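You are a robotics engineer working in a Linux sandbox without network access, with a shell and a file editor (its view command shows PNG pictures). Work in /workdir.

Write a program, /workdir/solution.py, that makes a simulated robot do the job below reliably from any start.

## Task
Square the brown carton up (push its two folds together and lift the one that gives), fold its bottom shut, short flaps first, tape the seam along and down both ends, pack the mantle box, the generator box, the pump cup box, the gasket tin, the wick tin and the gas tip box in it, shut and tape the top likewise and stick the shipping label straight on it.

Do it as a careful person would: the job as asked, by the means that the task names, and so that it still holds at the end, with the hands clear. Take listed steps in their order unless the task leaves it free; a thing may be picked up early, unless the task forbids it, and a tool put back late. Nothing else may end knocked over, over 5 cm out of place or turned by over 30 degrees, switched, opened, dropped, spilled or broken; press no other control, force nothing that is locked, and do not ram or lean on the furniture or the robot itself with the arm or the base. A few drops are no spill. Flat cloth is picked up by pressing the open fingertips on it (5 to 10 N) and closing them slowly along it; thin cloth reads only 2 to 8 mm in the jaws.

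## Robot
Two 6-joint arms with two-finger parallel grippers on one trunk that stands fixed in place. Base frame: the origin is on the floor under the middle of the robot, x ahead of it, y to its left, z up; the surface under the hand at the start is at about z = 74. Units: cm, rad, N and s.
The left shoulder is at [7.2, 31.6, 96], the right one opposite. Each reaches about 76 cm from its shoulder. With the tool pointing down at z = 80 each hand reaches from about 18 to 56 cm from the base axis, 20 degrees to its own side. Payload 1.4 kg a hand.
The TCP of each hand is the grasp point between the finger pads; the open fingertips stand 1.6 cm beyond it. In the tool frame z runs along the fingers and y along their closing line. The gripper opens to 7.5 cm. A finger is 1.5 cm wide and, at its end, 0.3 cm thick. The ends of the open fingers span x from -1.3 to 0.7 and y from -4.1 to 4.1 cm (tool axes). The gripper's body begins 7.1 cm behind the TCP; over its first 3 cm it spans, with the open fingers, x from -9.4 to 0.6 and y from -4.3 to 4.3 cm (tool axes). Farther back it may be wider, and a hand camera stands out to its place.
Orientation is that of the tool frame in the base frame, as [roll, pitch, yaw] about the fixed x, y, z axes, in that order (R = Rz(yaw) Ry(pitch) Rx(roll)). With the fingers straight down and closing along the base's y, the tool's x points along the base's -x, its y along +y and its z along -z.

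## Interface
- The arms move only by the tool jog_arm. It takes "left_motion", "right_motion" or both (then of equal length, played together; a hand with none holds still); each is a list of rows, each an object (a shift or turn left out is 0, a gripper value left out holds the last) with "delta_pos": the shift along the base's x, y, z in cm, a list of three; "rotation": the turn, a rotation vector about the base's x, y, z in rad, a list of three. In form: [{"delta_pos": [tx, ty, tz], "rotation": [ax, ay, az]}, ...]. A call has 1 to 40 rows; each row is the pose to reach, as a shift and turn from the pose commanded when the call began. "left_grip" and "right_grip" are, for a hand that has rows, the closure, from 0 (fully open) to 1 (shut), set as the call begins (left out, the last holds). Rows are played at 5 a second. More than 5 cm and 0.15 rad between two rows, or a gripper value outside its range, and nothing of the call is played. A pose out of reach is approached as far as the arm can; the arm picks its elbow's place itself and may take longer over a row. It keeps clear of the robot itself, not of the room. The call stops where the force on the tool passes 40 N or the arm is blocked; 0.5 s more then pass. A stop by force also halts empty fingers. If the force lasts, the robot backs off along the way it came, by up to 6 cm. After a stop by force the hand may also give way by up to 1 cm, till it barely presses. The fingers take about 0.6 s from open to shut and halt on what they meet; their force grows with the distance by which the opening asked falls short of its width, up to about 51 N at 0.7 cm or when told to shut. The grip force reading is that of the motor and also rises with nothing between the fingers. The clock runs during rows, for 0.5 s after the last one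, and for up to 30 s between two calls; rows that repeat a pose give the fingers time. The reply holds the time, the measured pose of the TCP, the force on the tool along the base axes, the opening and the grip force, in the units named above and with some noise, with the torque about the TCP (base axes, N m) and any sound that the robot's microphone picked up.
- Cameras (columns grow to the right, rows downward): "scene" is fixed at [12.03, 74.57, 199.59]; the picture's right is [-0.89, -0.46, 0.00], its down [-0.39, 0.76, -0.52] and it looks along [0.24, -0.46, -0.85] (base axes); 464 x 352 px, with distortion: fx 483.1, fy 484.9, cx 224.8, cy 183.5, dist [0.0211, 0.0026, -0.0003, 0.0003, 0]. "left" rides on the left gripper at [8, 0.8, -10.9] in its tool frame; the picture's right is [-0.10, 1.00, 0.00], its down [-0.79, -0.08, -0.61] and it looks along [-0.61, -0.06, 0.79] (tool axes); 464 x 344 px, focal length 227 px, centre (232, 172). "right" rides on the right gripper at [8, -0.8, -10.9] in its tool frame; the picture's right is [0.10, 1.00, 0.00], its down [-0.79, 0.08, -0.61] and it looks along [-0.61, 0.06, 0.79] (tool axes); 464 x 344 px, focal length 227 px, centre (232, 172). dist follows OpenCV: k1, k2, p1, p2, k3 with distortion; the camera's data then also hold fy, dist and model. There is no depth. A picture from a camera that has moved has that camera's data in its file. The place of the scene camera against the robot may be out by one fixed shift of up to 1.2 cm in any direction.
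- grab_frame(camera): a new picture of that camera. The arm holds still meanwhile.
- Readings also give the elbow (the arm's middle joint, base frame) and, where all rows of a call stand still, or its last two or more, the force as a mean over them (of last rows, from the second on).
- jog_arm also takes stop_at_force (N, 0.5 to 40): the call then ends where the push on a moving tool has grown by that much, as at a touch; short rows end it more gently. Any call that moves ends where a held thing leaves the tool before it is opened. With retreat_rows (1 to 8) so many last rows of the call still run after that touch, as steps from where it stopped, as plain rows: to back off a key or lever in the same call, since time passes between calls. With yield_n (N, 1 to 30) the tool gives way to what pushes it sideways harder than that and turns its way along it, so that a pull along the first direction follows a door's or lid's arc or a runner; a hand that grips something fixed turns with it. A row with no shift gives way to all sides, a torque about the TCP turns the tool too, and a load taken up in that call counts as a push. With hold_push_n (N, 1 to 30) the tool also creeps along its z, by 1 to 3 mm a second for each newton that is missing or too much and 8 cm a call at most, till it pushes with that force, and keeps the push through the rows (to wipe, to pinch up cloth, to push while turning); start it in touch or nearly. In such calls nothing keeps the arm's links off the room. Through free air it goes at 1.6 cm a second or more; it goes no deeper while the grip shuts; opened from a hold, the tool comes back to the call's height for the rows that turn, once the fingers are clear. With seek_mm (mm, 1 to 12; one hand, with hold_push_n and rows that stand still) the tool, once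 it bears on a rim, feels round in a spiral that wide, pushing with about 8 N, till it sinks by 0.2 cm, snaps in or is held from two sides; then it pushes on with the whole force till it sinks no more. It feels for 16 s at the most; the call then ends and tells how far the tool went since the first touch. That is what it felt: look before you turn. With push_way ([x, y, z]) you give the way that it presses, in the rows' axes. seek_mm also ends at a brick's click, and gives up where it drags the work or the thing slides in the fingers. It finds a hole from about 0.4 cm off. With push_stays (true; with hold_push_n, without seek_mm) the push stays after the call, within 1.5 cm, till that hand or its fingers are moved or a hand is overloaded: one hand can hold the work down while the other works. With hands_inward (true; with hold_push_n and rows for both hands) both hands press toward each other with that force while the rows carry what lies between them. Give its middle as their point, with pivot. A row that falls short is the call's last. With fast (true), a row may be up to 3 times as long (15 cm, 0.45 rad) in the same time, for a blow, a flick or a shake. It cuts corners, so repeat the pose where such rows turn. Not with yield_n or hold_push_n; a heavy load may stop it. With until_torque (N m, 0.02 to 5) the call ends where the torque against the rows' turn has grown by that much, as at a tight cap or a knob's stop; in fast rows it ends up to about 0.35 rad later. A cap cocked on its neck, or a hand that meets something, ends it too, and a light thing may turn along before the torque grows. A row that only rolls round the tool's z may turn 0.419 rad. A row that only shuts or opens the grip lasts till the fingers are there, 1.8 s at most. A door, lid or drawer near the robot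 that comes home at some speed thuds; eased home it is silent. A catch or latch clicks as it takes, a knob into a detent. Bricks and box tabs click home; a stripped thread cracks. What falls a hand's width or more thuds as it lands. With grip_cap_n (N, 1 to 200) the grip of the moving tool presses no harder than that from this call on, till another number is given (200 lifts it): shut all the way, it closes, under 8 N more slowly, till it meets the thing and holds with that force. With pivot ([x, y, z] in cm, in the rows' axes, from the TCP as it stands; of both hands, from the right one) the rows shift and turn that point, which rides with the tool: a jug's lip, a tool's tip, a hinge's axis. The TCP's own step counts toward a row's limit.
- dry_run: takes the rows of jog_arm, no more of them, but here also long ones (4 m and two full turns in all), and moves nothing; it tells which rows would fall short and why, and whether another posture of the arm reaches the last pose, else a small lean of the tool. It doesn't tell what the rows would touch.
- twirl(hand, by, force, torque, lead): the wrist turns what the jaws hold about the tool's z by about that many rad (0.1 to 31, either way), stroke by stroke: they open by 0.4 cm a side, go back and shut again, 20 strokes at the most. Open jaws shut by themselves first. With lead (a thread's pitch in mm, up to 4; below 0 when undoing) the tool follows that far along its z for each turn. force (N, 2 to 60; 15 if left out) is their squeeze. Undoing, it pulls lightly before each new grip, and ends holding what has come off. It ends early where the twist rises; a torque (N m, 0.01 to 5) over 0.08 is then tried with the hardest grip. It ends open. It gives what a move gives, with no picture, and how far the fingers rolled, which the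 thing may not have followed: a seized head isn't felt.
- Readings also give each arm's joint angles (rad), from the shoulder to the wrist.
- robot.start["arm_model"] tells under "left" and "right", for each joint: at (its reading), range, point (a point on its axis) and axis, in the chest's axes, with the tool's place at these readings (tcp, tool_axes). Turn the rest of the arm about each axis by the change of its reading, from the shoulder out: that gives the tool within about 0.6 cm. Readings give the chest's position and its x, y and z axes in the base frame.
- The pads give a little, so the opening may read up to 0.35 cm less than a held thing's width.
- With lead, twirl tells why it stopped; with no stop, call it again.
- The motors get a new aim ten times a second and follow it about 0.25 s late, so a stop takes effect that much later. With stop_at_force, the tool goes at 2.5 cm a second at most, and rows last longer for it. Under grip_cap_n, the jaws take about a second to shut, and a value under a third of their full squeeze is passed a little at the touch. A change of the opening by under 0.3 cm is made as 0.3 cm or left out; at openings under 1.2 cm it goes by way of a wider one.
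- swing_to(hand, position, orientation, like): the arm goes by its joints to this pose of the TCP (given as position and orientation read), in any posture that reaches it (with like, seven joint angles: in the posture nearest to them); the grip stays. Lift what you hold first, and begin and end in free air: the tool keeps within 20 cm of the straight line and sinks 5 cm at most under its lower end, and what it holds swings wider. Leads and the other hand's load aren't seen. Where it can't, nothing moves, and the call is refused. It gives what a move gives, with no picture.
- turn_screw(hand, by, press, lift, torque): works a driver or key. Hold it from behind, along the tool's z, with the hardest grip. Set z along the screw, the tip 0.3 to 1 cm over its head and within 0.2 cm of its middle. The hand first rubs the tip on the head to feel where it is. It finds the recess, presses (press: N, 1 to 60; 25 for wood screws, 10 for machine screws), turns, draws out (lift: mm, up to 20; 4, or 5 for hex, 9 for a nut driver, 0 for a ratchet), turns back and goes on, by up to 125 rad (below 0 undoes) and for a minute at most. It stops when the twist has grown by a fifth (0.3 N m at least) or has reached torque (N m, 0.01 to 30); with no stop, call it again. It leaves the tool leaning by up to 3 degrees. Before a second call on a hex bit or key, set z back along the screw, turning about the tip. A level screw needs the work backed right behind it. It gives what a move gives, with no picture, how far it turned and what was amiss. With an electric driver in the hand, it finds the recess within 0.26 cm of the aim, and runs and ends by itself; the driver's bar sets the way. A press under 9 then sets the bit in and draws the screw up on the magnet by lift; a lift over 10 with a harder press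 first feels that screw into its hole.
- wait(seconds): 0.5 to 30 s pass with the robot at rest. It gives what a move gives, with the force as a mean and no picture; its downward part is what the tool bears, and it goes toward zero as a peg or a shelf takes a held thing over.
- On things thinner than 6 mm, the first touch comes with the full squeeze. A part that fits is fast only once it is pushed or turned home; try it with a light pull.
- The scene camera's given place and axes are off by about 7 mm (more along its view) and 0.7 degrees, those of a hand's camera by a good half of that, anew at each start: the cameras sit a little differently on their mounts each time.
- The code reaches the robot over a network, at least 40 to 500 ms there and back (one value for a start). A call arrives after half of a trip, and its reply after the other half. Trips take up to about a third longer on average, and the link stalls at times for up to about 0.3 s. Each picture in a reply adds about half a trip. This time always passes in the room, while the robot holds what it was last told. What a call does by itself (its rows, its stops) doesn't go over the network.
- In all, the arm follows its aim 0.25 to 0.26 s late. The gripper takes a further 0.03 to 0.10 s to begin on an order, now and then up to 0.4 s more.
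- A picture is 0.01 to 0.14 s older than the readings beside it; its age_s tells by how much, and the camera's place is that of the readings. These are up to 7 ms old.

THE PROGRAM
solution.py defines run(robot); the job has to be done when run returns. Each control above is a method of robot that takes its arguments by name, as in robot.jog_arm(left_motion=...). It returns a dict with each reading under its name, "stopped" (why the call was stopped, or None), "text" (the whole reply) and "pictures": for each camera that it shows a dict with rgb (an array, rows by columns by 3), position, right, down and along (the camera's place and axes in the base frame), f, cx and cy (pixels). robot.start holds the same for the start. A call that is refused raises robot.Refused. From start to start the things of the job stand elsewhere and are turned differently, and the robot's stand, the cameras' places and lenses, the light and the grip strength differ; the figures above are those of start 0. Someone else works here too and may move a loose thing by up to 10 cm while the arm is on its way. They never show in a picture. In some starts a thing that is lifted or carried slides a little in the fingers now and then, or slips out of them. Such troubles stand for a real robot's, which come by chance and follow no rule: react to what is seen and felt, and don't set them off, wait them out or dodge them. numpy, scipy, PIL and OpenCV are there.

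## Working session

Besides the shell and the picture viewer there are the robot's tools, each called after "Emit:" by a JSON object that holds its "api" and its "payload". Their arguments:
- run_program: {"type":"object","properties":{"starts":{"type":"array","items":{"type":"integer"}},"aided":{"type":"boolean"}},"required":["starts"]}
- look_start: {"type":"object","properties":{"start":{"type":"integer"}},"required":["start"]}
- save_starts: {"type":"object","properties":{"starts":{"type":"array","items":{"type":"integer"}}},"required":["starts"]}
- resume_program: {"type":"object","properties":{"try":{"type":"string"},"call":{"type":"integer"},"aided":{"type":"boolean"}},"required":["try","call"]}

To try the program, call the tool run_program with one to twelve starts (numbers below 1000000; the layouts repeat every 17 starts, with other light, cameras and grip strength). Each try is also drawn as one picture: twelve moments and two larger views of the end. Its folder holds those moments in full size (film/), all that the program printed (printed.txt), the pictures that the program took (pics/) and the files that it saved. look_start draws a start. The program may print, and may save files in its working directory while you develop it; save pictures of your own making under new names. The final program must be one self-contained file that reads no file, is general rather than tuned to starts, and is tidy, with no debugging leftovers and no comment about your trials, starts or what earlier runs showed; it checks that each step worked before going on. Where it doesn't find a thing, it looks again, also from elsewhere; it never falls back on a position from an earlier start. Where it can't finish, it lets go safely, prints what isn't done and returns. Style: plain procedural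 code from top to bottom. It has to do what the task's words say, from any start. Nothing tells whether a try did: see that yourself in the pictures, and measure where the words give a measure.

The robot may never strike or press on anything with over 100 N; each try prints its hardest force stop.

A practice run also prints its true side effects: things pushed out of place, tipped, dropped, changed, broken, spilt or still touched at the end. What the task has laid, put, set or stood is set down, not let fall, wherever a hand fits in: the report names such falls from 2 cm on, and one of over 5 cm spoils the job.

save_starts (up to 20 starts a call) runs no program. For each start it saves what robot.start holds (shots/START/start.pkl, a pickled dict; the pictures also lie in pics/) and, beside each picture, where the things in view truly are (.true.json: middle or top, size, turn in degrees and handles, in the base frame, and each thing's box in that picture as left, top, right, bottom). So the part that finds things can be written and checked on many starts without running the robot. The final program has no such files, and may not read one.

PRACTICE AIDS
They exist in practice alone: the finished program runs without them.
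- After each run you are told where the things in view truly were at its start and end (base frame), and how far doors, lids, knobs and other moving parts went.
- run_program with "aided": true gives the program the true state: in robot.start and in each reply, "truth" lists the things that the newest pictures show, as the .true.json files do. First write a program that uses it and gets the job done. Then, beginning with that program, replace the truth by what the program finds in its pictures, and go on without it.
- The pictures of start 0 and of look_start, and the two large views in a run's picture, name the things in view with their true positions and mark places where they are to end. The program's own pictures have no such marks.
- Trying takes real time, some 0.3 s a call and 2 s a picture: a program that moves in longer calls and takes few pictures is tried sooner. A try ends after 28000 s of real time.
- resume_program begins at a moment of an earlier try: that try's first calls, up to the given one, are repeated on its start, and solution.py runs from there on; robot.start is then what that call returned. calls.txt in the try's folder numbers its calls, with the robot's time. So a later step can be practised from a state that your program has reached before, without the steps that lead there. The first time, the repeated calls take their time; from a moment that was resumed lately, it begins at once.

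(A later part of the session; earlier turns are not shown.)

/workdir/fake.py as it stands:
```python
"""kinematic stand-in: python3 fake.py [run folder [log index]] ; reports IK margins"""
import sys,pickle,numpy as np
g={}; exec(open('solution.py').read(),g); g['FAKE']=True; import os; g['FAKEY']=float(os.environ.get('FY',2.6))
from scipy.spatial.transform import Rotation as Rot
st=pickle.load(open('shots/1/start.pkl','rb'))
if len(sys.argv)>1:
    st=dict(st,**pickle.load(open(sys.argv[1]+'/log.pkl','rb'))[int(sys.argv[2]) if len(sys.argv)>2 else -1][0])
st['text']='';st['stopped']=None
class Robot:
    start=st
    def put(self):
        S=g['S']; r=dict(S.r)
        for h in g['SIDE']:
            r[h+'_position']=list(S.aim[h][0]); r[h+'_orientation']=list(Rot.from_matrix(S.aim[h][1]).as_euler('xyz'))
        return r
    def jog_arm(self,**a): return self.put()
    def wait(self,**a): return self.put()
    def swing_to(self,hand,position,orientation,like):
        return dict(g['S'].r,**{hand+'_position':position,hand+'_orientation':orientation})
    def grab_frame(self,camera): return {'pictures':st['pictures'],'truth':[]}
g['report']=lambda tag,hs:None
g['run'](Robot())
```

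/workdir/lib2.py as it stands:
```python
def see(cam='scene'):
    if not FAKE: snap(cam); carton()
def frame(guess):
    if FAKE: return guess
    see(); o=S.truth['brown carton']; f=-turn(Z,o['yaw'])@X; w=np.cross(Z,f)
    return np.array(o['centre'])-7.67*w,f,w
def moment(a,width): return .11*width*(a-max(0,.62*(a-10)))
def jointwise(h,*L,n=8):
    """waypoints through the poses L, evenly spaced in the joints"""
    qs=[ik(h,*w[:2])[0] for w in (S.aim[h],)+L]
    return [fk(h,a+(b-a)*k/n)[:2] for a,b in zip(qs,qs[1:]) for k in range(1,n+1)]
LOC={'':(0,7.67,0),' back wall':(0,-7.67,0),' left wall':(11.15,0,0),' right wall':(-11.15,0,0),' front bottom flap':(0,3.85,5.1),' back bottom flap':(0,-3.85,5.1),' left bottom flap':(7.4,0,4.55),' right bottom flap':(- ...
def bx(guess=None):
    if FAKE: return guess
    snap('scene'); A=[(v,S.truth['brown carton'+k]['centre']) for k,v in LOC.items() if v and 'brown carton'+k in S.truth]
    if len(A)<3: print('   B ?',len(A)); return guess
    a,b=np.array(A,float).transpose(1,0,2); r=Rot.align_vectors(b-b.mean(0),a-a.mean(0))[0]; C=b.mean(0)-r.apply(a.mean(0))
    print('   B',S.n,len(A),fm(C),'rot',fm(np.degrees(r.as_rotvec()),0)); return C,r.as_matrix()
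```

```bash
cd /workdir && cat job.py; cat mk.py
```

```text
PS=-12
def flapframe(u,n,b):
    b,ps=np.radians([b,PS]); d=n*np.cos(b)-Z*np.sin(b)
    return tool(d*np.cos(ps)+u*np.sin(ps),u)
def hook():
    c,u,n=flat(); S.W.update(c=c,u=u,n=n)
    P=tool(-Z+.5*n+.75*u,-n)
    def ap(z): return c+9*u+1.5*n+Z*z-1.5*P[:,2]
    R=flapframe(u,n,30)
    def at(nn,z,w=7.5,R=R): return c+14*u+nn*n+Z*z-1.6*R[:,2]+(w/2+.3)*R[:,1]*np.sign(R[2,1])-.5*R[:,0]
    path({'left':[(ap(14)-10*u,P),(ap(3.5),P)],'right':[(at(-12,12)+6*u,R),(at(-14,3),R)]},tag='#',grip={'left':1,'right':0})
    path({'left':[(ap(.5),P),(ap(.5),P,-12*Z)]},step=.4,tag='#')
    zr=touch('right',at(-14,0),R)-at(0,0)[2]
    path({'right':[(at(-14,zr),R),(at(-11,zr),R)]},step=.4,tag='#')
    n0=(pose('right')[0]-at(0,0))@n
    go('right',at(n0+.1,zr+1.4),R,1*n+1*Z,step=.4,tag='#')
    go('right',at(n0+3,zr+.9),R,4*n+1*Z,step=.4,tag='#')
    n1=(pose('right')[0]-at(0,0))@n
    print('zr %.1f n0 %.1f n1 %.1f'%(zr,n0,n1))
    go('right',at(n1,zr+.7),R,step=.4,tag='#')
    path({'left':[(ap(.5),P),(ap(4),P),(ap(10)-12*u,P)]},step=2,tag='#')
    R2=flapframe(u,n,27)
    go('right',at(n1+1.2,zr+7.5,.4,R2),R2,step=1,grip=1,hold=4)
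def square():
    u,n=S.W['u'],S.W['n']; gu,gn=13.5,-12
    far=(pose('right')[0]-gu*u+23.8*n)*[1,1,0]+74*Z
    def at(h,t,push=0,back=0,up=0):
        pit=np.interp(t,[60,100],[15,0]); T=turn(-u,pit); N,M=T@n,T@Z
        a=u*math.cos(math.radians(t))+M*math.sin(math.radians(t))
        fold=far-12.9*N+(np.interp(t,[35,90],[0,13])-11.2)*u+.35*M
        G=fold+15*a+(gu-4)*u+gn*N+np.interp(t,[0,30],[1.8,1])*M; C=fold-2*N
        F=unit(G-C)*push
        if h=='right': return G,flapframe(u,n,np.interp(t,[0,30],[27,20])+pit-15+np.interp(t,[100,130],[0,8])),-F-np.interp(t,[75,100],[0,6])*Z
        R=tool(-Z+.4*n+np.interp(t,[40,100],[.05,.8])*u,-n)
        tip=C-(.4+back)*u; tip=tip+R[:,2]*(tip[2]-74.8)/-R[2,2]
        return tip-1.5*R[:,2]+up*Z,R,F
    path({'left':[at('left',2,0,4,9),at('left',2,0,3)]},tag='#',step=1.5)
    go('left',*at('left',2,0,-.5),step=.6,tag='#')
    both([lambda h:at(h,2,12)],step=.6,tag='#')
    for t,f in ((20,14),(40,13),(60,8),(80,4),(100,2)):
        both([lambda h:at(h,t,f)],step=.8,tag='#')
        if t in (40,60): see()
    both([lambda h:at(h,118,0,5,2),lambda h:at(h,134,0,10,3)],step=.7,tag='#'); see()
    p,R,_=S.aim['left']
    path({'right':[at('right',110),at('right',90)[:2]],'left':[(p+10*Z-4*u,R),(vec(35,25,102),R)]},step=1.2,tag='#')
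def stand():
    u,n=S.W['u'],S.W['n']; C=S.W['C']=vec(47,-5,74)
    p,R=S.aim['right'][:2]
    Rg=np.array([u,n,Z])@flapframe(u,n,0)
    def at(pitch,yaw): return turn(Z,-yaw)@turn(Y,pitch)@np.array([-Y,X,Z]).T@Rg
    end=C+vec(1.5,-8.6,24.7)
    path({'right':[(p+5*Z,at(30,0)),(vec(38,(p[1]+end[1])/2,103),at(60,0)),(end+vec(-6,0,4),at(80,45)),(end+vec(-3,0,2),at(96,90))]},step=1.5,ang=.07,tag='#')
    go('right',end,turn(Y,-6)@at(96,90),step=.5,hold=2);see()
def true_up():
    B=pose('right')[0]*[1,1,0]+vec(-1.5,.7,96.5)
    L=tool(vec(.15,-.4,-1),Y)
    def at(t,gap=0): return B-11*X+11*(turn(Z,t)@X)+(.6+gap)*X-1.5*L[:,2],L
    path({'left':[(at(74,3)[0]+vec(0,2,4.5),L),at(74,3)]},tag='#',step=1.5)
    go('left',*at(108),step=.6,tag='#',hold=2);see()
    go('left',*at(85,2),step=.8,tag='#')
    p,R=S.aim['right'][:2]
    go('right',p,R,grip=.7,hold=2,tag='#')
    path({'right':[(p+vec(-1.5,-1.5,5),tool(vec(.5,.3,-1),R[:,0]))],'left':[(at(85,2)[0]+vec(-2,6,6),tool(vec(.3,-.4,-1),Y))]},tag='#');see()
def arc(H,o,a,rho,off=0):
    r=math.radians(a)
    return H+rho*(Z*math.cos(r)-o*math.sin(r))+off*(o*math.cos(r)+Z*math.sin(r))
def tilted(d,deg): return d*math.sin(math.radians(deg))-Z*math.cos(math.radians(deg))
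def show(a,h):
    if not FAKE: print(a,fm(effort(h),0),fm(pose(h)[0]-S.aim[h][0]),end='');see()
def brace(h,H,o,gap=0,up=0):
    """fingertips against the wall under the crease H, whose outward normal is o"""
    w=np.cross(Z,o); side=w*np.sign(w[1])*SIDE[h] if abs(o[0])>.7 else -X
    if o[0]>.7:
        p=H+(.9+gap)*o+1*side+(up-1.8)*Z; return p,lean(h,p,tool(.25*o-.75*side-Z,side))
    R=tool(-1.3*o-.6*side-Z,-Z) if o[0]<-.7 else tool(-1.5*o-Z,-Z)
    p=H+(.5+gap)*o+(up-1)*Z-1.5*R[:,2]
    return p,lean(h,p,R)
def push(h,H,o,a,gap=0,k=1,wide=1):
    R=tool(tilted(-o,np.interp(a,[40,90,125],[50,35,15])),o)
    if wide>1: R=tool(R[:,2]+.35*X,o)
    F=-k*wide*(np.interp(a,[0,15,30,60,90],[0,6.5,6,2.5,0])*o+np.interp(a,[0,15,50,90,110,125],[0,3,3.5,4,4.5,5])*Z)
    return arc(H,o,a,np.interp(a,[20,70],[6 if wide==1 else 4.7,5.2]),.6+gap)-1.5*R[:,2],R,F
def park(C,hs=SIDE):
    P={h:C*[1,1,0]+vec(-3,19*SIDE[h],103) for h in hs}
    path({h:[(P[h],lean(h,P[h],tool(vec(.4,-.5*SIDE[h],-1),SIDE[h]*Y)))] for h in hs},tag='#',step=3,ang=.12)
def far_flap():
    C,f,w=frame((vec(47,-5,86.7),X,Y)); C[2]=91.8; H=C+11*f
    def at(a,gap=0,k=1):
        z=unit(np.interp(a,[0,40,90],[.35,.35,.4])*w-Z+np.interp(a,[0,40,90],[.95,.9,.25])*f); R=tool(z,-w)
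        up=R[:,1]*np.sign(R[2,1]); V=k*np.interp(a,[0,10,30,60,90,110],[7,8,6,5,6,9])
        return (arc(H,f,a,7.5)+z+.4*up if a<=40 else arc(H,f,a,5,.5)-1.5*z)+gap*Z,R,-V*Z
    path({'left':[brace('left',C-11*f,-f,4,10),brace('left',C-11*f,-f,2.5)]},tag='#')
    path({'right':[at(0,3,0)],'left':[brace('left',C-11*f,-f,0)]},grip={'right':1,'left':1},tag='#')
    path({'right':[at(0,0,0),at(0)]},step=.6,tag='#')
    for a in (30,60,90,125):
        if not path({'right':[at(b) for b in (a-20,a-10,a)]},step=.6,tag='#',hold=2): break
        show(a,'right')
    path({'right':[at(100,0,.4),at(90,0,0),at(80,4,0),at(60,10,0)],'left':[brace('left',C-11*f,-f,g,u) for g,u in ((1,0),(2,0),(4,5),(4,11))]},step=1.5,tag='#')
    park(C)
def fold(h,b,C,o,half,top,wide):
    """hand h folds the flap on the side o while hand b braces the opposite wall"""
    H,B=C+half*o,C-half*o
    over=lambda p,R,*F:(p*[1,1,0]+103*Z,lean(h,p*[1,1,0]+103*Z,R))
    path({h:[over(*push(h,H,o,0,4,0,wide)),push(h,H,o,0,3,0,wide)],b:[brace(b,B,-o,2.5,11),brace(b,B,-o,2.5)]},grip={h:.3 if wide==1 else 1,b:1 if wide==1 else .2},tag='#',step=2)
    path({b:[brace(b,B,-o)],h:[push(h,H,o,0,0,0,wide)]},step=.6,tag='#')
    last=0
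    for a in top:
        L=[push(h,H,o,c,wide=wide) for c in np.linspace(last,a,4)[1:]]; last=a
        if not path({h:L,b:[brace(b,B,-o)+(-.8*o*(l[2]@o),) for l in L]},step=.6,tag='#',hold=2): break
        show(a,h)
    path({h:[push(h,H,o,75,0,0,wide),push(h,H,o,50,2,0,wide),over(*push(h,H,o,20,3,0,wide))],b:[brace(b,B,-o,1),brace(b,B,-o,2.5,2),brace(b,B,-o,2.5,11)]},step=1.5,tag='#')
    park(C)
def near_flap():
    C,f,w=frame((vec(47,-5,86.7),X,Y)); C[2]=91.8
    fold('right','left',C,-f,11,(15,30,60,90),1)
def crimp(sg):
    C,f,w=frame((vec(47,-5,86.7),X,Y)); C[2]=91.8; o=sg*f; H=C+11*o-3.6*w
    def at(d,x):
        p=H-x*o-d*Z; R=lean('right',p+1.6*Z,tool(-Z-.06*w,-w),.08); return p-1.6*R[:,2],R
    path({'right':[at(-10,1.1),at(-5,1.1)]},grip={'right':.3},tag='#')
    for d,x,wd in ((-1.2,1.1,5.25),(-1.2,.9,6.4),(2.2,.9,6.4),(2.2,.9,4.4),(4.7,1,4.4),(4.7,.7,2.0),(2,1.2,4.6)):
        go('right',*at(d,x),-2.5*Z*(wd!=4.6),step=.6,tag='#',grip=1-wd/7.5,hold=3)
        if wd<4.5: show(wd,'right')
    path({'right':[at(-3,1.2),at(-10,1.2)]},step=1,tag='#');see()
def crimps(): crimp(-1);crimp(1);park(vec(45,-5,0))
def front_flap():
    C,f,w=frame((vec(47,-5,86.7),X,Y)); C[2]=92.1
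    fold('left','right',C,w,7.5,(15,30,60,102),1.5)
def back_flap():
    C,f,w=frame((vec(47,-5,86.7),X,Y)); C[2]=92.1
    fold('right','left',C,-w,7.5,(15,30,60,102),1.5);see()
GUESS=(vec(42,-7.8,86.7),turn(Z,2)@X,turn(Z,2)@Y)
SIG=35
def slide():
    if not FAKE: see(); assert all(S.truth.get('brown carton %s bottom flap'%k,{'now':50})['now']>35 for k in ('front','back'))
    C,f,w=frame((vec(47.5,-7,86.7),turn(Z,12)@X,turn(Z,12)@Y)); C[2]=91; C2=vec(41,-7.8,91); w2=turn(Z,2)@Y
    def at(C,w,gap=0,up=0,F=0): return lambda h:brace(h,C+7.6*SIDE[h]*w,SIDE[h]*w,gap,up)+(-F*SIDE[h]*w,)
    both([at(C,w,4,9),at(C,w,2.5)],tag='#',grip={'left':0,'right':0},step=2)
    both([at(C,w),at(C,w,F=3),at(C2,w2,F=3)],step=.6,ang=.04,tag='#',hold=2)
    C3,f3,w3=frame(GUESS); C2+=(GUESS[0]-C3)*[1,1,0]
    both([at(C2,w2,F=3)],step=.6,ang=.04,tag='#',hold=2)
    both([at(C2,w2),at(C2,w2,2),at(C2,w2,5,9)],step=1,tag='#');park(C2);see()
def gunat(roller,d,lam,F=0*X):
    L=[ongun(*gunpose(roller,turn(Z,a)@d,lam),SIG,18.7) for a in range(-10,11)]
    return L[np.argmax([min(ik('right',*l)[1],.18)-.001*abs(i-10) for i,l in enumerate(L)])]+(F,)
def roller():
    p,R=pose('right'); return p+R@S.W['load_right'][2]
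def take_gun():
    for k in range(3):
        if FAKE: r,f,t=vec(67.6,-29.2,78.1),X,Y
        else:
            go('right',vec(44,-28,96),tool(vec(.35,0,-1),-X),tag='#',grip=0); see('right'); r,f,t=gun()
        S.W.setdefault('gun',(r,f,t)); p,R=ongun(r,f,t,SIG,18.7)
        path({'right':[(p-12*R[:,2]+6*Z,R),(p-5*R[:,2],R)]},tag='#',grip={'right':.2},grip_cap_n=200)
        go('right',p,R,step=.6,hold=2,tag='#'); grip('right',1,hold=5)
        S.W['load_right']=(5,R.T@(r-14*f+4*t-p),R.T@(r-p))
        for z in (3,11):
            ok=go('right',p+z*Z,R,step=.8,hold=2);see()
            if not ok: break
        if ok: return
        S.W['load_right']=(0,0*X,0*X); S.W['carry_right']=0
    raise RuntimeError('no gun')
def hold(C,f,w,up=0,V=0,y=0):
    d=unit(f-.25*w); R=tool(tilted(d,38+1.5*up),-d); return C-2*f+y*w+(up-.06*V)*Z-1.6*R[:,2],R,-V*Z
def anchor(C,f,w,up=0,V=0,y=5.8):
    d=unit(.45*f-w); R=tool(tilted(d,42),-f-.45*w); return C+2*f+y*w+(up-.08*V)*Z-1.6*R[:,2],R,-V*Z
def press_flaps():
    C,f,w=frame(GUESS); C[2]=92.4
    path({'left':[hold(C,f,w,10),hold(C,f,w,5.5)]},grip={'left':0},tag='#')
    path({'left':[hold(C,f,w,3,1),hold(C,f,w,1.2,6)]},step=.5,tag='#');see()
    go('left',*hold(C,f,w,1.2,7),grip=.6,hold=4,tag='#');see()
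    go('left',*hold(C,f,w,0,13),hold=1);see()
def gun_up():
    C,f,w=frame(GUESS); C[2]=92.4; S.W['box']=C,f,w; d=-f
    p,R=S.aim['right'][:2]
    L=jointwise('right',(p+vec(-4,0,8),turn(Y,-12)@R),gunat(C+16*f-19*w+6*Z,turn(Z,-12)@d,55),gunat(C+15*f-10*w+2*Z,turn(Z,-7)@d,28),gunat(C+14.5*f-2*Z,d,18),n=6)
    if FAKE: print('CLOSE',*[fm(p+R@S.W['load_right'][2],0) for p,R in L])
    path({'right':L},step=2,hold=2);see()
def troller():
    o=S.truth['red tape gun']; c=np.array(o['centre']); v=np.array(o['handles'][0])-c
    s=turn(Z,o['yaw'])@-Y; s=turn(np.cross(Z,s),o['tilt']-90)@s; v=unit(v-s*(v@s)); f=turn(s,-13.8)@-v; t=np.cross(s,f)
    return c+14.15*f-5.05*t,f,t
def st(tag,*L,pic=None):
    C,f,w=S.W['box']; d=-f; M=np.array([f,w,Z])
    path({'right':[gunat(C+x*f+z*Z,d,l,H*f-V*Z) for x,z,l,H,V in L]},step=.5,ang=.05,tag='#',hold=2)
    if FAKE: return
    snap('scene'); T=S.truth
    if pic: save(pic,'right'); T=dict(T,**S.truth); S.truth=T
    r,n,t=troller(); print(tag,'read',fm(M@(roller()-C)),'true',fm(M@(r-C)),'lam %.0f'%np.degrees(np.arcsin(n@f)),fm(effort('right'),0),end='');carton()
def tape1():
    st('near',(13.5,-5,9,0,0))
    st('wall',(12.55,-5,9,0,0),(12.55,-5,9,-4,0))
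    st('up',(12.55,-3,11,-4,0))
    st('up',(12.55,-1,15,-4,0))
    st('up',(12.55,0,15,-2,0),(12,1.8,15,-1.5,0))
    st('dn',(9,1.8,15,0,0),(9,1.2,15,0,3),(9,1,15,0,9))
def tape2():
    C,f,w=S.W['box']
    path({'left':[hold(C,f,w,-.4),hold(C-2*f,f,w,2,0,1),hold(C-2*f,f,w,3,0,10),anchor(C,f,w,2.5,0,9),anchor(C,f,w,1.5)]},step=1.5,tag='#');see()
    path({'left':[anchor(C,f,w),anchor(C,f,w,0,11)]},step=.5,tag='#',grip={'left':1});see()
    st('top',(3,1,25,-1,9),(-3,1,30,-1,9))
    st('top',(-9,1.2,38,-1,8),pic='t2')
    st('top',(-11,1.2,38,-1,3))
    st('over',(-14,1.2,40,-1,0))
    st('down',(-13.5,-5.4,40,0,1))
    st('wall',(-12.55,-5.4,40,4,1),pic='t3')
    st('cut',(-12.55,-5.4,28,3,1))
    st('cut',(-13,-5.4,18,3,1))
    st('off',(-16,-5.4,18,0,0),pic='t4')
def put_gun():
    C,f,w=S.W['box']; d=-f; r,gf,gt=S.W['gun']; p,R=ongun(r,gf,gt,SIG,18.7)
    path({'left':[anchor(C,f,w),anchor(C,f,w,4,0,10),anchor(C,f,w,8,0,22)]},step=2,tag='#')
    L=jointwise('right',gunat(C-15*f+2*Z,d,30)[:2],gunat(C-8*f+5*Z,d,40)[:2],gunat(C+10*f-8*w+7*Z,d,60)[:2],(p+vec(-4,0,19),turn(Y,-12)@R),(p+8*Z,R),n=6)
    if FAKE: print('CLOSE',*[fm(p+R@S.W['load_right'][2],0) for p,R in L])
    path({'right':L},step=2.5,hold=2,tag='#');trim('right');see()
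    go('right',p+.3*Z,R,step=.6,tag='#'); S.W['load_right']=(0,0*X,0*X)
    go('right',p,R,hold=8,tag='#'); grip('right',.3)
    path({'right':[(p-6*R[:,2],R),(p-12*R[:,2]+8*Z,R)]},tag='#');see()
def inspect():
    C,f,w=S.W['box']
    go('right',*look('right',C-11*f-3*Z,C+vec(-24,-12,6),-Z),tag='#',grip=0); save('e1','right')
    go('right',vec(36,-26,100),tool(vec(.4,.3,-1),-Y),tag='#')
def shift(C,w,C2,w2):
    def at(C,w,gap=0,up=0,F=0): return lambda h:brace(h,C+7.6*SIDE[h]*w,SIDE[h]*w,gap,up)+(-F*SIDE[h]*w,)
    both([at(C,w,4,9),at(C,w,2.5)],tag='#',grip={'left':0,'right':0},step=2)
    both([at(C,w),at(C,w,F=3),at(C2,w2,F=3)],step=.6,ang=.04,tag='#',hold=2)
    both([at(C2,w2),at(C2,w2,3)],step=1,tag='#')
def clamp(h,G,roll,gap=0,F=0):
    o=SIDE[h]*Y; z=unit(-o+.24*X-.165*Z)
    return G+(8.0+gap)*o-1.5*z,tool(z,turn(Y,roll)@X),-F*o
def flip1():
    C,f,w=frame(GUESS); C[2]=90; y=0
    shift(C,w,vec(C[0],y,90),Y)
    C,f,w=frame((vec(42.3,0,86.6),X,Y)); G=vec(C[0]-6.5,C[1],87.4)
    both([lambda h:clamp(h,G+2*Z,25,4),lambda h:clamp(h,G,20,2.5)],grip={'left':1,'right':1},tag='#',step=2,ang=.1)
    both([lambda h:clamp(h,G,20),lambda h:clamp(h,G,20,0,5)],step=.6,tag='#',hold=2)
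    for x,z,r in ((37,92,40),(39,97,75),(41,97,105),(45,95,110),(48,91.2,112)):
        both([lambda h:clamp(h,vec(x,y,z),r,0,5)],step=.7,ang=.05,tag='#',hold=1);bx()
    G=vec(48,y,91.2)
    both([lambda h:clamp(h,G,112),lambda h:clamp(h,G,112,3),lambda h:clamp(h,G+6*Z,112,8)],step=1,tag='#');park(vec(40,y,0))
def flip2():
    C,M=bx((vec(48,1,85.35),turn(Y,90))); f,w=unit(M[:,2]*[1,1,0]),unit(M[:,1]*[1,1,0])
    P=C*[1,1,0]-10.4*f+7.67*w+85.6*Z; R=turn(w,-80)@tool(-Z,-f)
    path({'right':[(vec(30,-28,102),tool(vec(.3,0,-1),-X))],'left':[(P-6*f+8*Z+3*w,turn(w,25)@R)]},tag='#',grip={'left':.45})
    path({'left':[(P-5*f+Z,R),(P,R)]},step=1,tag='#',hold=2); grip('left',1,hold=5)
    E=vec(41.5,8.67,89.8)
    def at(p,th): return p,turn(Y,-th)@tool(-Z,-X)
    path({'left':[(P+3*Z,R),at(vec(38,8.67,92),55),at(vec(40,8.67,94),25),at(E+2.5*Z,-3)]},step=1,ang=.05,tag='#',hold=1);bx()
    go('left',*at(E-.5*Z,-5),step=.5,hold=1);bx(); grip('left',.6)
    go('left',*at(E+7*Z,15),tag='#');bx()
STAGES=[hook,square,stand,true_up,far_flap,near_flap,crimps,front_flap,back_flap,slide,take_gun,press_flaps,gun_up,tape1,tape2,put_gun,inspect,flip1,flip2]
"""python3 mk.py [run folder, last stage done [, stage to stop after]] -> solution.py"""
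import sys,pickle,base64,os,py_compile
src=''.join(open(f).read() for f in ('lib0.py','lib1.py','lib2.py','job.py'))
blob=None; a=sys.argv[1:]
if a and a[0].startswith('runs'):
    st=pickle.load(open(a[0]+'/states.pkl','rb'))[a[1]]; a=a[2:]
    blob=base64.b64encode(pickle.dumps(st)).decode(); print('resume call',st['n'])
src+='\nBLOB=%r\nSTOP=%r\n'%(blob,a[0] if a else None)+'''
def run(robot):
    import base64
    init(robot); names=[f.__name__ for f in STAGES]; k=0; states={}
    if BLOB:
        st=pickle.loads(base64.b64decode(BLOB)); k=names.index(st.pop('stage'))+1; r=st.pop('r')
        for a,v in st.items(): setattr(S,a,v)
        if FAKE: S.r=dict(S.r,**r)
    for f in STAGES[k:]:
        print('--',f.__name__,S.n); f()
        states[f.__name__]=pickle.loads(pickle.dumps(dict({a:getattr(S,a) for a in ('cmd','aim','off','bias','n','W')},stage=f.__name__,r={k:v for k,v in S.r.items() if k not in ('pictures','arm_model','truth')})))
        if not FAKE: pickle.dump(states,open('states.pkl','wb'))
        if f.__name__==STOP: break
'''
open('solution.py','w').write(src); py_compile.compile('solution.py',doraise=True)
os.system('python3 fake.py 2>&1 | grep -E "^--|MARGIN|Error|line|CLOSE"')
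```

View /workdir/v/lay.png

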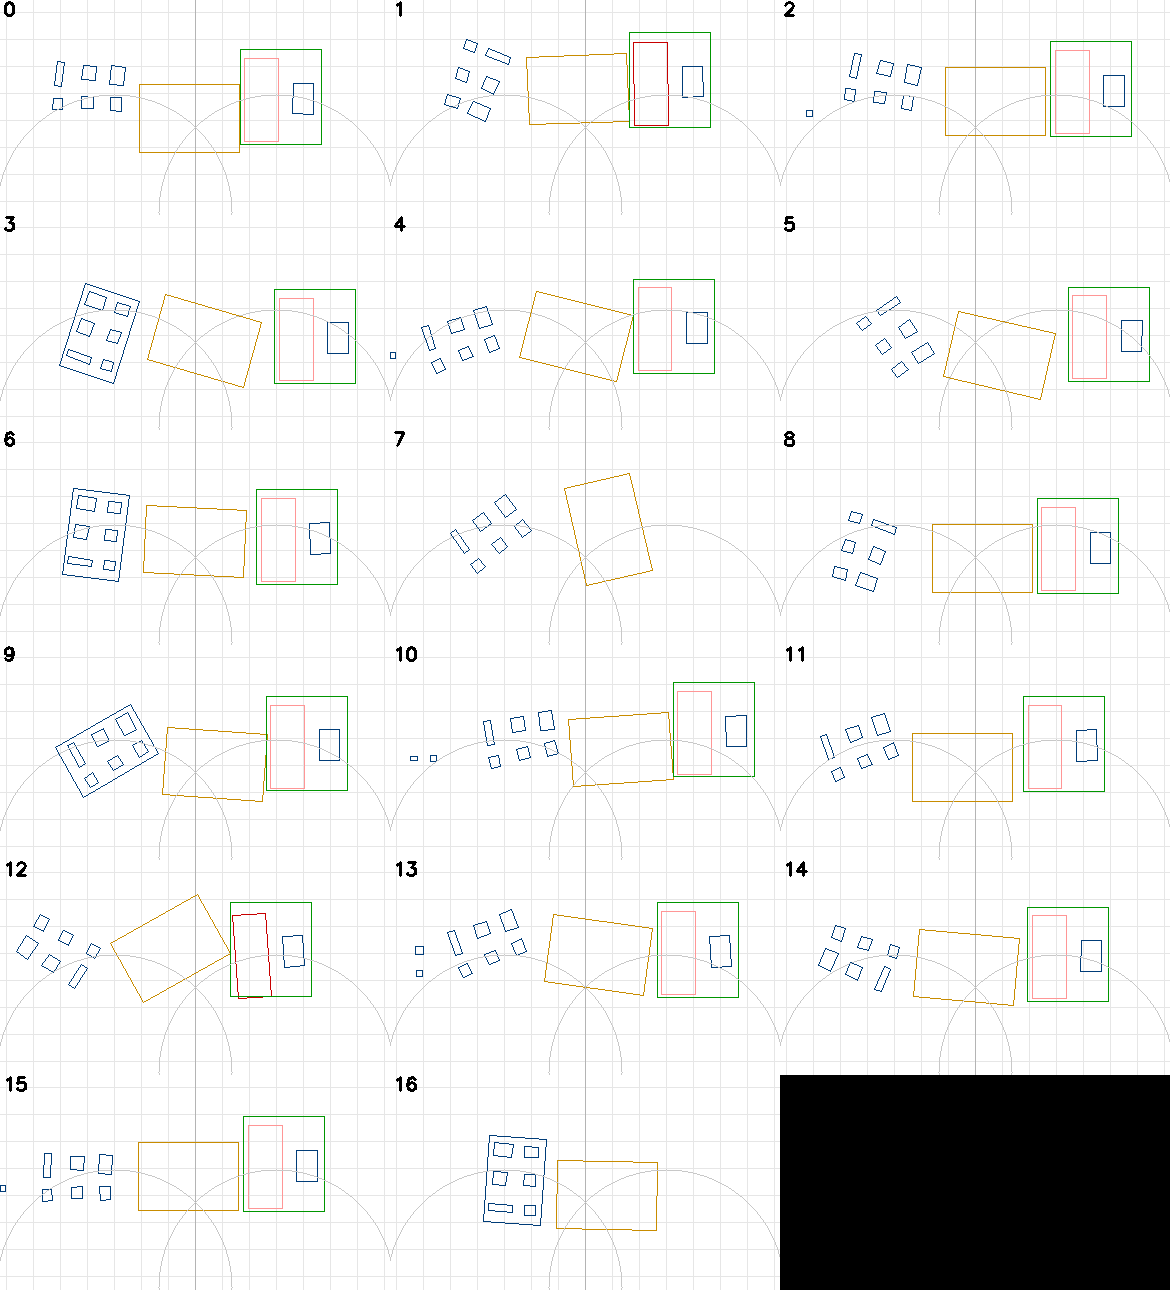

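```bash
cd /workdir && ls runs/094_start1 runs/094_start1/* | head -60; cat runs/094_start1/printed.txt | tail -30; cat fake.py lay.py warp.py mont.py
```

```text
runs/094_start1/calls.txt
runs/094_start1/film.png
runs/094_start1/log.pkl
runs/094_start1/printed.txt
runs/094_start1/solution.py
runs/094_start1/states.pkl

runs/094_start1:
calls.txt
film
film.png
log.pkl
pics
printed.txt
solution.py
states.pkl

runs/094_start1/film:
00_398s.png
01_401s.png
02_415s.png
03_424s.png
04_428s.png
05_432s.png
06_437s.png
07_444s.png
08_454s.png
09_461s.png
10_464s.png
11_465s.png

runs/094_start1/pics:
248_scene.json
248_scene.png
252_scene.json
252_scene.png
256_scene.json
256_scene.png
258_scene.json
258_scene.png
260_scene.json
260_scene.png
262_scene.json
262_scene.png
264_scene.json
264_scene.png
267_scene.json
267_scene.png
272_scene.json
272_scene.png
274_scene.json
274_scene.png
277_scene.json
277_scene.png
-- flip1 197
   T 198 bbf=90 rbf=92 fbf=90 lbf=94 | carton [43.0 0.2 86.6] y179 t90
   T 202 bbf=90 fbf=90 lbf=94 rbf=92 | carton [43.1 7.4 86.6] y179 t90
   B 206 6 [42.8 -0.0 89.3] rot [0 18 2]
   B 208 6 [38.6 -0.2 90.1] rot [-6 75 6]
   B 210 6 [40.4 -0.4 89.8] rot [-7 79 6]
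   B 212 6 [44.0 -0.3 88.0] rot [-7 81 5]
   B 214 6 [45.8 -0.2 85.5] rot [-6 92 6]
-- flip2 216
   B 217 5 [46.1 -0.1 85.3] rot [-6 90 7]
219 # l p[28.9 6.7 90.5] e[-5.7 0.8 4.9] a[-2 15 -0] F[0 0 3] w4.14  left hand out of reach, approached as far as the arm can: row 4 (row 4: the arm would meet the robot's body; short by 0.8 cm and 0.052 rad)
220 grip l p[28.9 6.8 90.5] e[0.0 0.0 0.0] a[-0 -0 0] F[2 -1 1] w0.00  
221 # l p[28.9 6.8 90.5] e[-12.6 -1.9 -1.8] a[5 -68 7] F[-1 1 1] w0.00  left hand out of reach, approached as far as the arm can: row 1 (row 1: the arm would meet the robot's body; short by 1.2 cm and 0.052 rad)
   B 222 4 [46.0 -0.1 85.3] rot [-6 90 6]
223  l p[41.2 8.6 91.3] e[-0.3 -0.1 2.0] a[-1 -1 -1] F[-8 3 7] w0.00  
   B 224 4 [57.5 -3.7 85.8] rot [13 85 -16]
225 grip l p[41.5 8.6 91.0] e[-0.0 -0.0 1.7] a[-1 -2 -1] F[-5 2 6] w3.00  
   B 227 4 [58.9 -5.0 85.3] rot [14 89 -14]
"""kinematic stand-in: python3 fake.py [run folder [log index]] ; reports IK margins"""
import sys,pickle,numpy as np
g={}; exec(open('solution.py').read(),g); g['FAKE']=True; import os; g['FAKEY']=float(os.environ.get('FY',2.6))
from scipy.spatial.transform import Rotation as Rot
st=pickle.load(open('shots/1/start.pkl','rb'))
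if len(sys.argv)>1:
    st=dict(st,**pickle.load(open(sys.argv[1]+'/log.pkl','rb'))[int(sys.argv[2]) if len(sys.argv)>2 else -1][0])
st['text']='';st['stopped']=None
class Robot:
    start=st
    def put(self):
        S=g['S']; r=dict(S.r)
        for h in g['SIDE']:
            r[h+'_position']=list(S.aim[h][0]); r[h+'_orientation']=list(Rot.from_matrix(S.aim[h][1]).as_euler('xyz'))
        return r
    def jog_arm(self,**a): return self.put()
    def wait(self,**a): return self.put()
    def swing_to(self,hand,position,orientation,like):
        return dict(g['S'].r,**{hand+'_position':position,hand+'_orientation':orientation})
    def grab_frame(self,camera): return {'pictures':st['pictures'],'truth':[]}
g['report']=lambda tag,hs:None
g['run'](Robot())
import json,glob,numpy as np,cv2,math
def load(s):
    d={}
    for f in glob.glob(f'shots/{s}/pics/*.true.json'):
        t=json.load(open(f))
        for o in (t if isinstance(t,list) else t.get('things',t)): d[o['name']]=o
    return d
if __name__=='__main__':
  tiles=[]
  for s in range(17):
    d=load(s); im=np.full((215,390,3),255,np.uint8); k=2.7
    P=lambda p:(int(195-p[1]*k),int(215-(p[0]-5)*k))
    def rect(c,sz,yaw,col):
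        a=math.radians(yaw);u=np.array([math.cos(a),math.sin(a)]);n=np.array([-u[1],u[0]])
        cv2.polylines(im,[np.array([P(np.array(c[:2])+i*u*sz[0]/2+j*n*sz[1]/2) for i,j in [(-1,-1),(1,-1),(1,1),(-1,1)]])],True,col,1)
    for x in range(10,90,10): cv2.line(im,P((x,-72)),P((x,72)),(230,230,230))
    for y in range(-70,80,10): cv2.line(im,P((5,y)),P((85,y)),(230,230,230) if y else (180,180,180))
    for n,o in d.items():
        if 'size' in o and 'centre' in o and 'carton' not in n: rect(o['centre'],o['size'],o['yaw'],(0,0,200) if 'gun' in n else (120,60,0))
    o=d.get('brown carton inside')
    if o:
        a=math.radians(o['yaw']);u=np.array([math.cos(a),math.sin(a)]);n=np.array([-u[1],u[0]]);c=np.array(o['top'][:2])+4.45*n
        rect(c+7.5*u,(37,25),o['yaw'],(0,140,200))
    if 'shipping label' in d:
        l=np.array(d['shipping label']['centre'][:2]); rect(l+[.6,8.4],(30,35),-90,(0,150,0))
        if 'red tape gun' not in d: rect(l+[-.5,15.5],(30.7,12.5),0,(150,150,255))
    for y in (30,-30): cv2.circle(im,P((6,y)),int(44*k),(200,200,200))
    cv2.putText(im,str(s),(3,15),0,.6,(0,0,0),2); tiles.append(im)
    print(s,sorted(set(n for n in d if 'carton' not in n))) if s==0 else 0
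  tiles.append(tiles[0]*0)
  cv2.imwrite('v/lay.png',np.vstack([np.hstack(tiles[i:i+3]) for i in range(0,18,3)]))
import sys,json,cv2,numpy as np
exec(open('lib0.py').read())
def cam(f):
    j=json.load(open(f[:-4]+'.json'))
    c={k:(np.array(v) if isinstance(v,list) else v) for k,v in j.items()}
    c['rgb']=cv2.imread(f); return c
def top(c,z,x0,x1,y0,y1,k=16):
    xs,ys=np.meshgrid(np.arange(x0,x1,1/k),np.arange(y1,y0,-1/k))
    uv=project(c,np.stack([xs,ys,np.full_like(xs,z)],-1)).astype('float32')
    im=cv2.remap(c['rgb'],uv[...,0],uv[...,1],cv2.INTER_CUBIC)
    for x in range(x0,x1,2): cv2.line(im,((x-x0)*k,0),((x-x0)*k,6),(0,255,0)); cv2.putText(im,str(x),((x-x0)*k,18),0,.35,(0,255,0))
    for y in range(y1,y0,-2): cv2.line(im,(0,(y1-y)*k),(6,(y1-y)*k),(0,255,0)); cv2.putText(im,str(y),(8,(y1-y)*k+4),0,.35,(0,255,0))
    return im
import sys,cv2,numpy as np
out=sys.argv[1];cols=int(sys.argv[2]);sc=float(sys.argv[3])
ims=[]
for f in sys.argv[4:]:
    im=cv2.imread(f)
    im=cv2.resize(im,None,fx=sc,fy=sc,interpolation=cv2.INTER_CUBIC if sc>1 else cv2.INTER_AREA)
    cv2.putText(im,f.split('/')[-1][:-4],(3,14),0,0.5,(0,255,255),1)
    ims.append(im)
H=max(i.shape[0] for i in ims);W=max(i.shape[1] for i in ims)
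ims=[cv2.copyMakeBorder(i,0,H-i.shape[0],0,W-i.shape[1],0) for i in ims]
while len(ims)%cols: ims.append(ims[0]*0)
cv2.imwrite(out,np.vstack([np.hstack(ims[i:i+cols]) for i in range(0,len(ims),cols)]))
```

View /workdir/runs/094_start1/film.png

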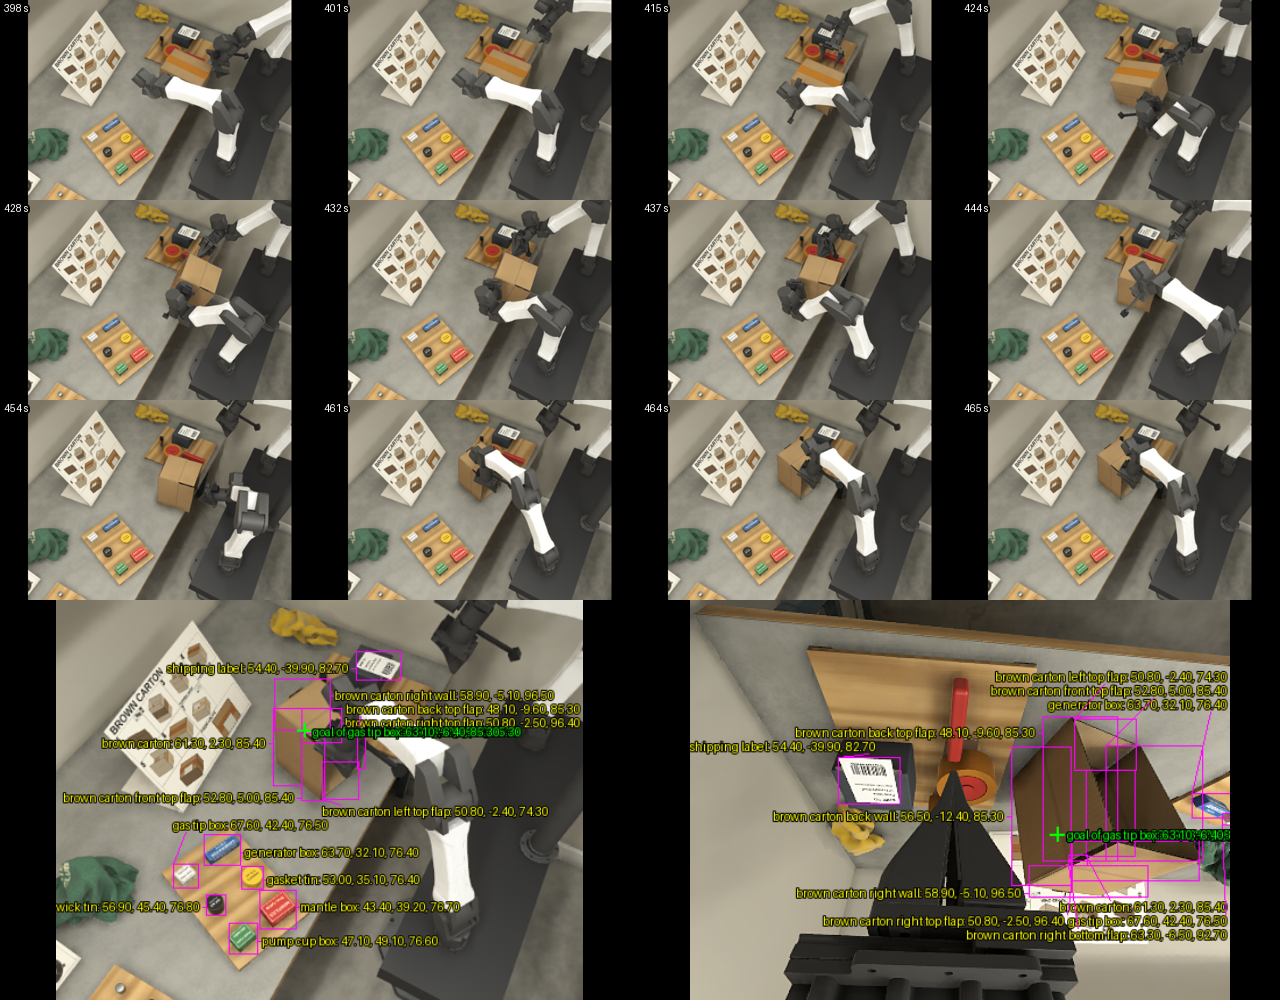

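```bash
cd /workdir && ls runs/083_start1 runs/084_start1 runs/004* runs/016* runs/035* runs/062*; ls v; cat runs/083_start1/printed.txt | tail -30
```

```text
runs/004_start0:
calls.txt
film
film.png
pics
printed.txt
solution.py

runs/016_start1:
calls.txt
film
film.png
log.pkl
pics
printed.txt
solution.py

runs/035_start1:
calls.txt
film
film.png
log.pkl
pics
printed.txt
solution.py

runs/062_start1:
calls.txt
dry.pkl
film
film.png
pics
printed.txt
solution.py

runs/083_start1:
calls.txt
film
film.png
log.pkl
pics
printed.txt
solution.py
states.pkl
t2.png
t3.png
t4.png

runs/084_start1:
calls.txt
e1.png
film
film.png
log.pkl
pics
printed.txt
solution.py
states.pkl
a.png
all1.png
all2.png
lay.png
m.png
s0_left.png
s0_right.png
s0_scene.png
   T 143 rbf=91 fbf=90 bbf=90 lbf=94 | carton [42.2 -0.7 86.6] y-179 t90 | gun [53.8 -25.0 89.3] y1 t1
144  r p[51.6 -15.8 112.2] e[-0.3 0.2 0.4] a[1 -0 0] F[-8 2 -9] w2.18  
145  r p[53.5 -8.0 109.7] e[-0.2 0.2 0.6] a[1 -0 0] F[-7 -0 -6] w2.18  
   T 146 rbf=92 fbf=90 bbf=90 lbf=94 | carton [42.2 -0.8 86.6] y-179 t90 | gun [56.7 -8.2 105.6] y5 t91
-- tape1 146
near read [13.4 0.3 -4.4] true [11.9 -0.1 -4.6] lam 5 [-0 -0 -1]   T 148 rbf=93 fbf=90 bbf=90 lbf=94 | carton [42.2 -0.8 86.6] y-179 t90 | gun [57.9 -8.3 102.4] y4 t91
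149 # r p[54.6 -8.0 106.5] e[-0.1 0.2 0.2] a[0 -1 0] F[11 1 -2] w2.18  heard: rip
wall read [12.7 0.4 -4.8] true [11.7 -0.3 -5.0] lam 7 [-5 -2 2]   T 150 rbf=93 fbf=91 bbf=90 lbf=94 | carton [42.2 -0.8 86.6] y-179 t90 | gun [57.4 -8.3 102.0] y2 t90
151 # r p[54.1 -8.0 107.8] e[0.1 0.2 -0.5] a[0 0 1] F[7 0 -6] w2.18  heard: rip
up read [12.6 0.3 -3.5] true [11.7 -0.3 -3.8] lam 8 [-4 -1 0]   T 152 rbf=93 fbf=91 bbf=90 lbf=94 | carton [42.2 -0.8 86.6] y-179 t90 | gun [57.1 -8.4 103.3] y2 t90
153 # r p[52.8 -8.1 110.2] e[0.1 0.1 -0.0] a[1 -0 0] F[13 -1 -2] w2.18  heard: rip
up read [12.7 0.3 -1.0] true [11.6 -0.2 -1.5] lam 12 [-4 -0 -1]   T 154 rbf=93 fbf=91 bbf=90 lbf=94 | carton [42.2 -0.8 86.6] y-179 t90 | gun [56.0 -8.5 105.8] y3 t91
up read [10.3 0.4 1.4] true [8.9 0.1 1.0] lam 8 [-0 -1 0]   T 156 rbf=93 fbf=91 bbf=90 lbf=94 | carton [42.2 -0.8 86.6] y-179 t90 | gun [54.4 -8.3 108.1] y2 t91
157 # r p[49.0 -8.3 112.1] e[-0.2 -0.0 -0.1] a[-0 1 -0] F[5 -2 7] w2.18  heard: rip
dn read [8.5 -0.1 0.8] true [7.1 -0.4 0.8] lam 11 [0 -0 -8]   T 158 rbf=94 fbf=91 bbf=90 | carton [42.2 -0.8 86.6] y-179 t90 | gun [51.8 -8.6 108.0] y1 t90
-- tape2 158
   T 160 fbf=90 bbf=90 rbf=94 | carton [42.2 -0.7 86.6] y-179 t90 | gun [51.8 -8.6 108.0] y2 t90
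   T 162 fbf=90 rbf=94 bbf=90 | carton [42.2 -0.9 86.6] y-179 t90 | gun [51.8 -8.6 107.9] y1 t90
163 # r p[32.1 -8.6 111.1] e[-0.3 -0.0 0.1] a[0 1 -0] F[3 -2 7] w2.18  heard: rip, rip, rip, rip
top read [-3.5 0.1 1.0] true [-4.7 0.1 0.5] lam 26 [-1 -0 -9]   T 164 fbf=90 rbf=94 bbf=90 | carton [42.2 -0.9 86.6] y-179 t90 | gun [36.0 -8.7 107.8] y2 t91
165 # r p[23.8 -8.8 110.1] e[-0.3 0.0 0.0] a[0 1 0] F[2 -1 4] w2.18  heard: rip, rip, rip
top read [-9.5 0.1 1.1] true [-10.6 0.1 0.4] lam 34 [-1 -0 -8]   T 167 fbf=90 bbf=90 rbf=94 | carton [42.2 -0.9 86.6] y-179 t90 | gun [28.0 -8.9 107.3] y3 t91
top read [-13.8 -0.5 -1.5] true [-15.2 -1.0 -2.5] lam 27 [-0 -1 -0]   T 169 fbf=90 rbf=94 bbf=90 | carton [42.2 -0.9 86.6] y-179 t90 | gun [25.1 -9.4 104.8] y1 t89
over read [-15.0 0.3 1.1] true [-16.2 0.1 0.0] lam 35 [0 1 -1]   T 171 fbf=90 rbf=93 bbf=90 | carton [42.2 -0.9 86.6] y-179 t90 | gun [22.2 -9.3 106.9] y7 t91
down read [-14.2 -0.2 -5.8] true [-15.4 -0.5 -6.9] lam 35 [1 1 -1]   T 173 fbf=90 rbf=93 bbf=90 | carton [42.2 -0.9 86.6] y-179 t90 | gun [23.0 -9.4 100.0] y4 t90
174 # r p[20.6 -9.7 102.8] e[0.6 -0.2 -0.4] a[-1 -1 -2] F[-6 2 -6] w2.18  heard: snap
wall read [-11.8 -0.8 -5.7] true [-13.3 -1.1 -6.9] lam 36 [3 0 0]   T 176 fbf=90 rbf=93 bbf=90 | carton [42.3 -1.0 86.6] y-178 t90 | gun [24.7 -9.6 99.9] y2 t89
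cut read [-12.2 0.6 -4.9] true [-14.0 0.4 -5.8] lam 24 [1 -3 1]   T 178 fbf=90 rbf=93 bbf=90 | carton [42.3 -1.0 86.6] y-178 t90 | gun [27.1 -8.6 101.6] y7 t91
cut read [-12.5 1.0 -4.3] true [-14.4 0.7 -4.9] lam 15 [2 -1 -1]   T 180 fbf=90 rbf=93 bbf=90 | carton [42.3 -1.0 86.6] y-178 t90 | gun [29.1 -8.2 102.5] y10 t92
off read [-15.8 0.6 -4.7] true [-17.4 0.2 -5.4] lam 15 [-0 -0 -0]   T 183 fbf=90 rbf=93 bbf=90 | carton [42.3 -1.0 86.6] y-178 t90 | gun [26.1 -8.6 102.0] y8 t91
```

```bash
cd /workdir && ls runs/004_start0/pics runs/016_start1/pics | head -40; python3 mont.py v/m.png 2 1.4 runs/083_start1/t2.png runs/083_start1/t3.png runs/083_start1/t4.png runs/084_start1/e1.png; cat an11.py an12.py | head -80
```

```text
runs/004_start0/pics:
000_left.json
000_left.png
000_right.json
000_right.png
000_scene.json
000_scene.png
003_right.json
003_right.png
006_right.json
006_right.png
008_right.json
008_right.png
010_right.json
010_right.png
014_right.json
014_right.png
016_right.json
016_right.png
018_right.json
018_right.png
022_right.json
022_right.png
024_right.json
024_right.png
027_right.json
027_right.png
029_right.json
029_right.png
031_right.json
031_right.png

runs/016_start1/pics:
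000_left.json
000_left.png
000_right.json
000_right.png
000_scene.json
000_scene.png
exec(open('lib0.py').read()); exec(open('lib1.py').read())
def marg(p,R):
    q,m,J=ik('right',p,R); D=np.linalg.norm(J[2]-J[0])
    return min((q-LO).min(),(HI-q).min(),(L1+L2-D)/12,(q[4]-.25)), q
sh=vec(6,-30,0)
for name,z,lam in (('start',87.2,11),('rim',92.4,22),('top',93.6,40),('end',87,42),('cut',87,18),('start top',80,11),('cut top',80,18)):
  print(name)
  for sig in (15,25,35,45,55):
    row=[]
    for r in range(28,66,4):
        best=max((marg(*ongun(*gunpose(sh+vec(r,0,z),turn(Z,az)@X,lam),sig,18.7))[0],az) for az in range(100,260,3))
        row.append('%d:%.2f@%d'%(r,*best))
    print(' ',sig,' '.join(row))
exec(open('lib0.py').read()); exec(open('lib1.py').read())
def marg(p,R):
    q,m,J=ik('right',p,R); D=np.linalg.norm(J[2]-J[0])
    return min((q-LO).min(),(HI-q).min(),(L1+L2-D)/12,(q[4]-.25))
for sig in (28,35,42):
 for xc,yc in ((43.5,-7.5),(41.5,-7.5),(39.5,-7.5),(41.5,-12),(38,-12)):
  for name,x,z,lam in (('start',13,87.2,9),('cut',-13,87,18)):
    row=[]
    for yaw in range(-12,21,4):
        f=turn(Z,yaw)@X
        row.append('%d:%5.2f'%(yaw,marg(*ongun(*gunpose(vec(xc,yc,z)+x*X,-f,lam),sig,18.7))))
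    print(sig,xc,yc,name.ljust(5),' '.join(row))
```

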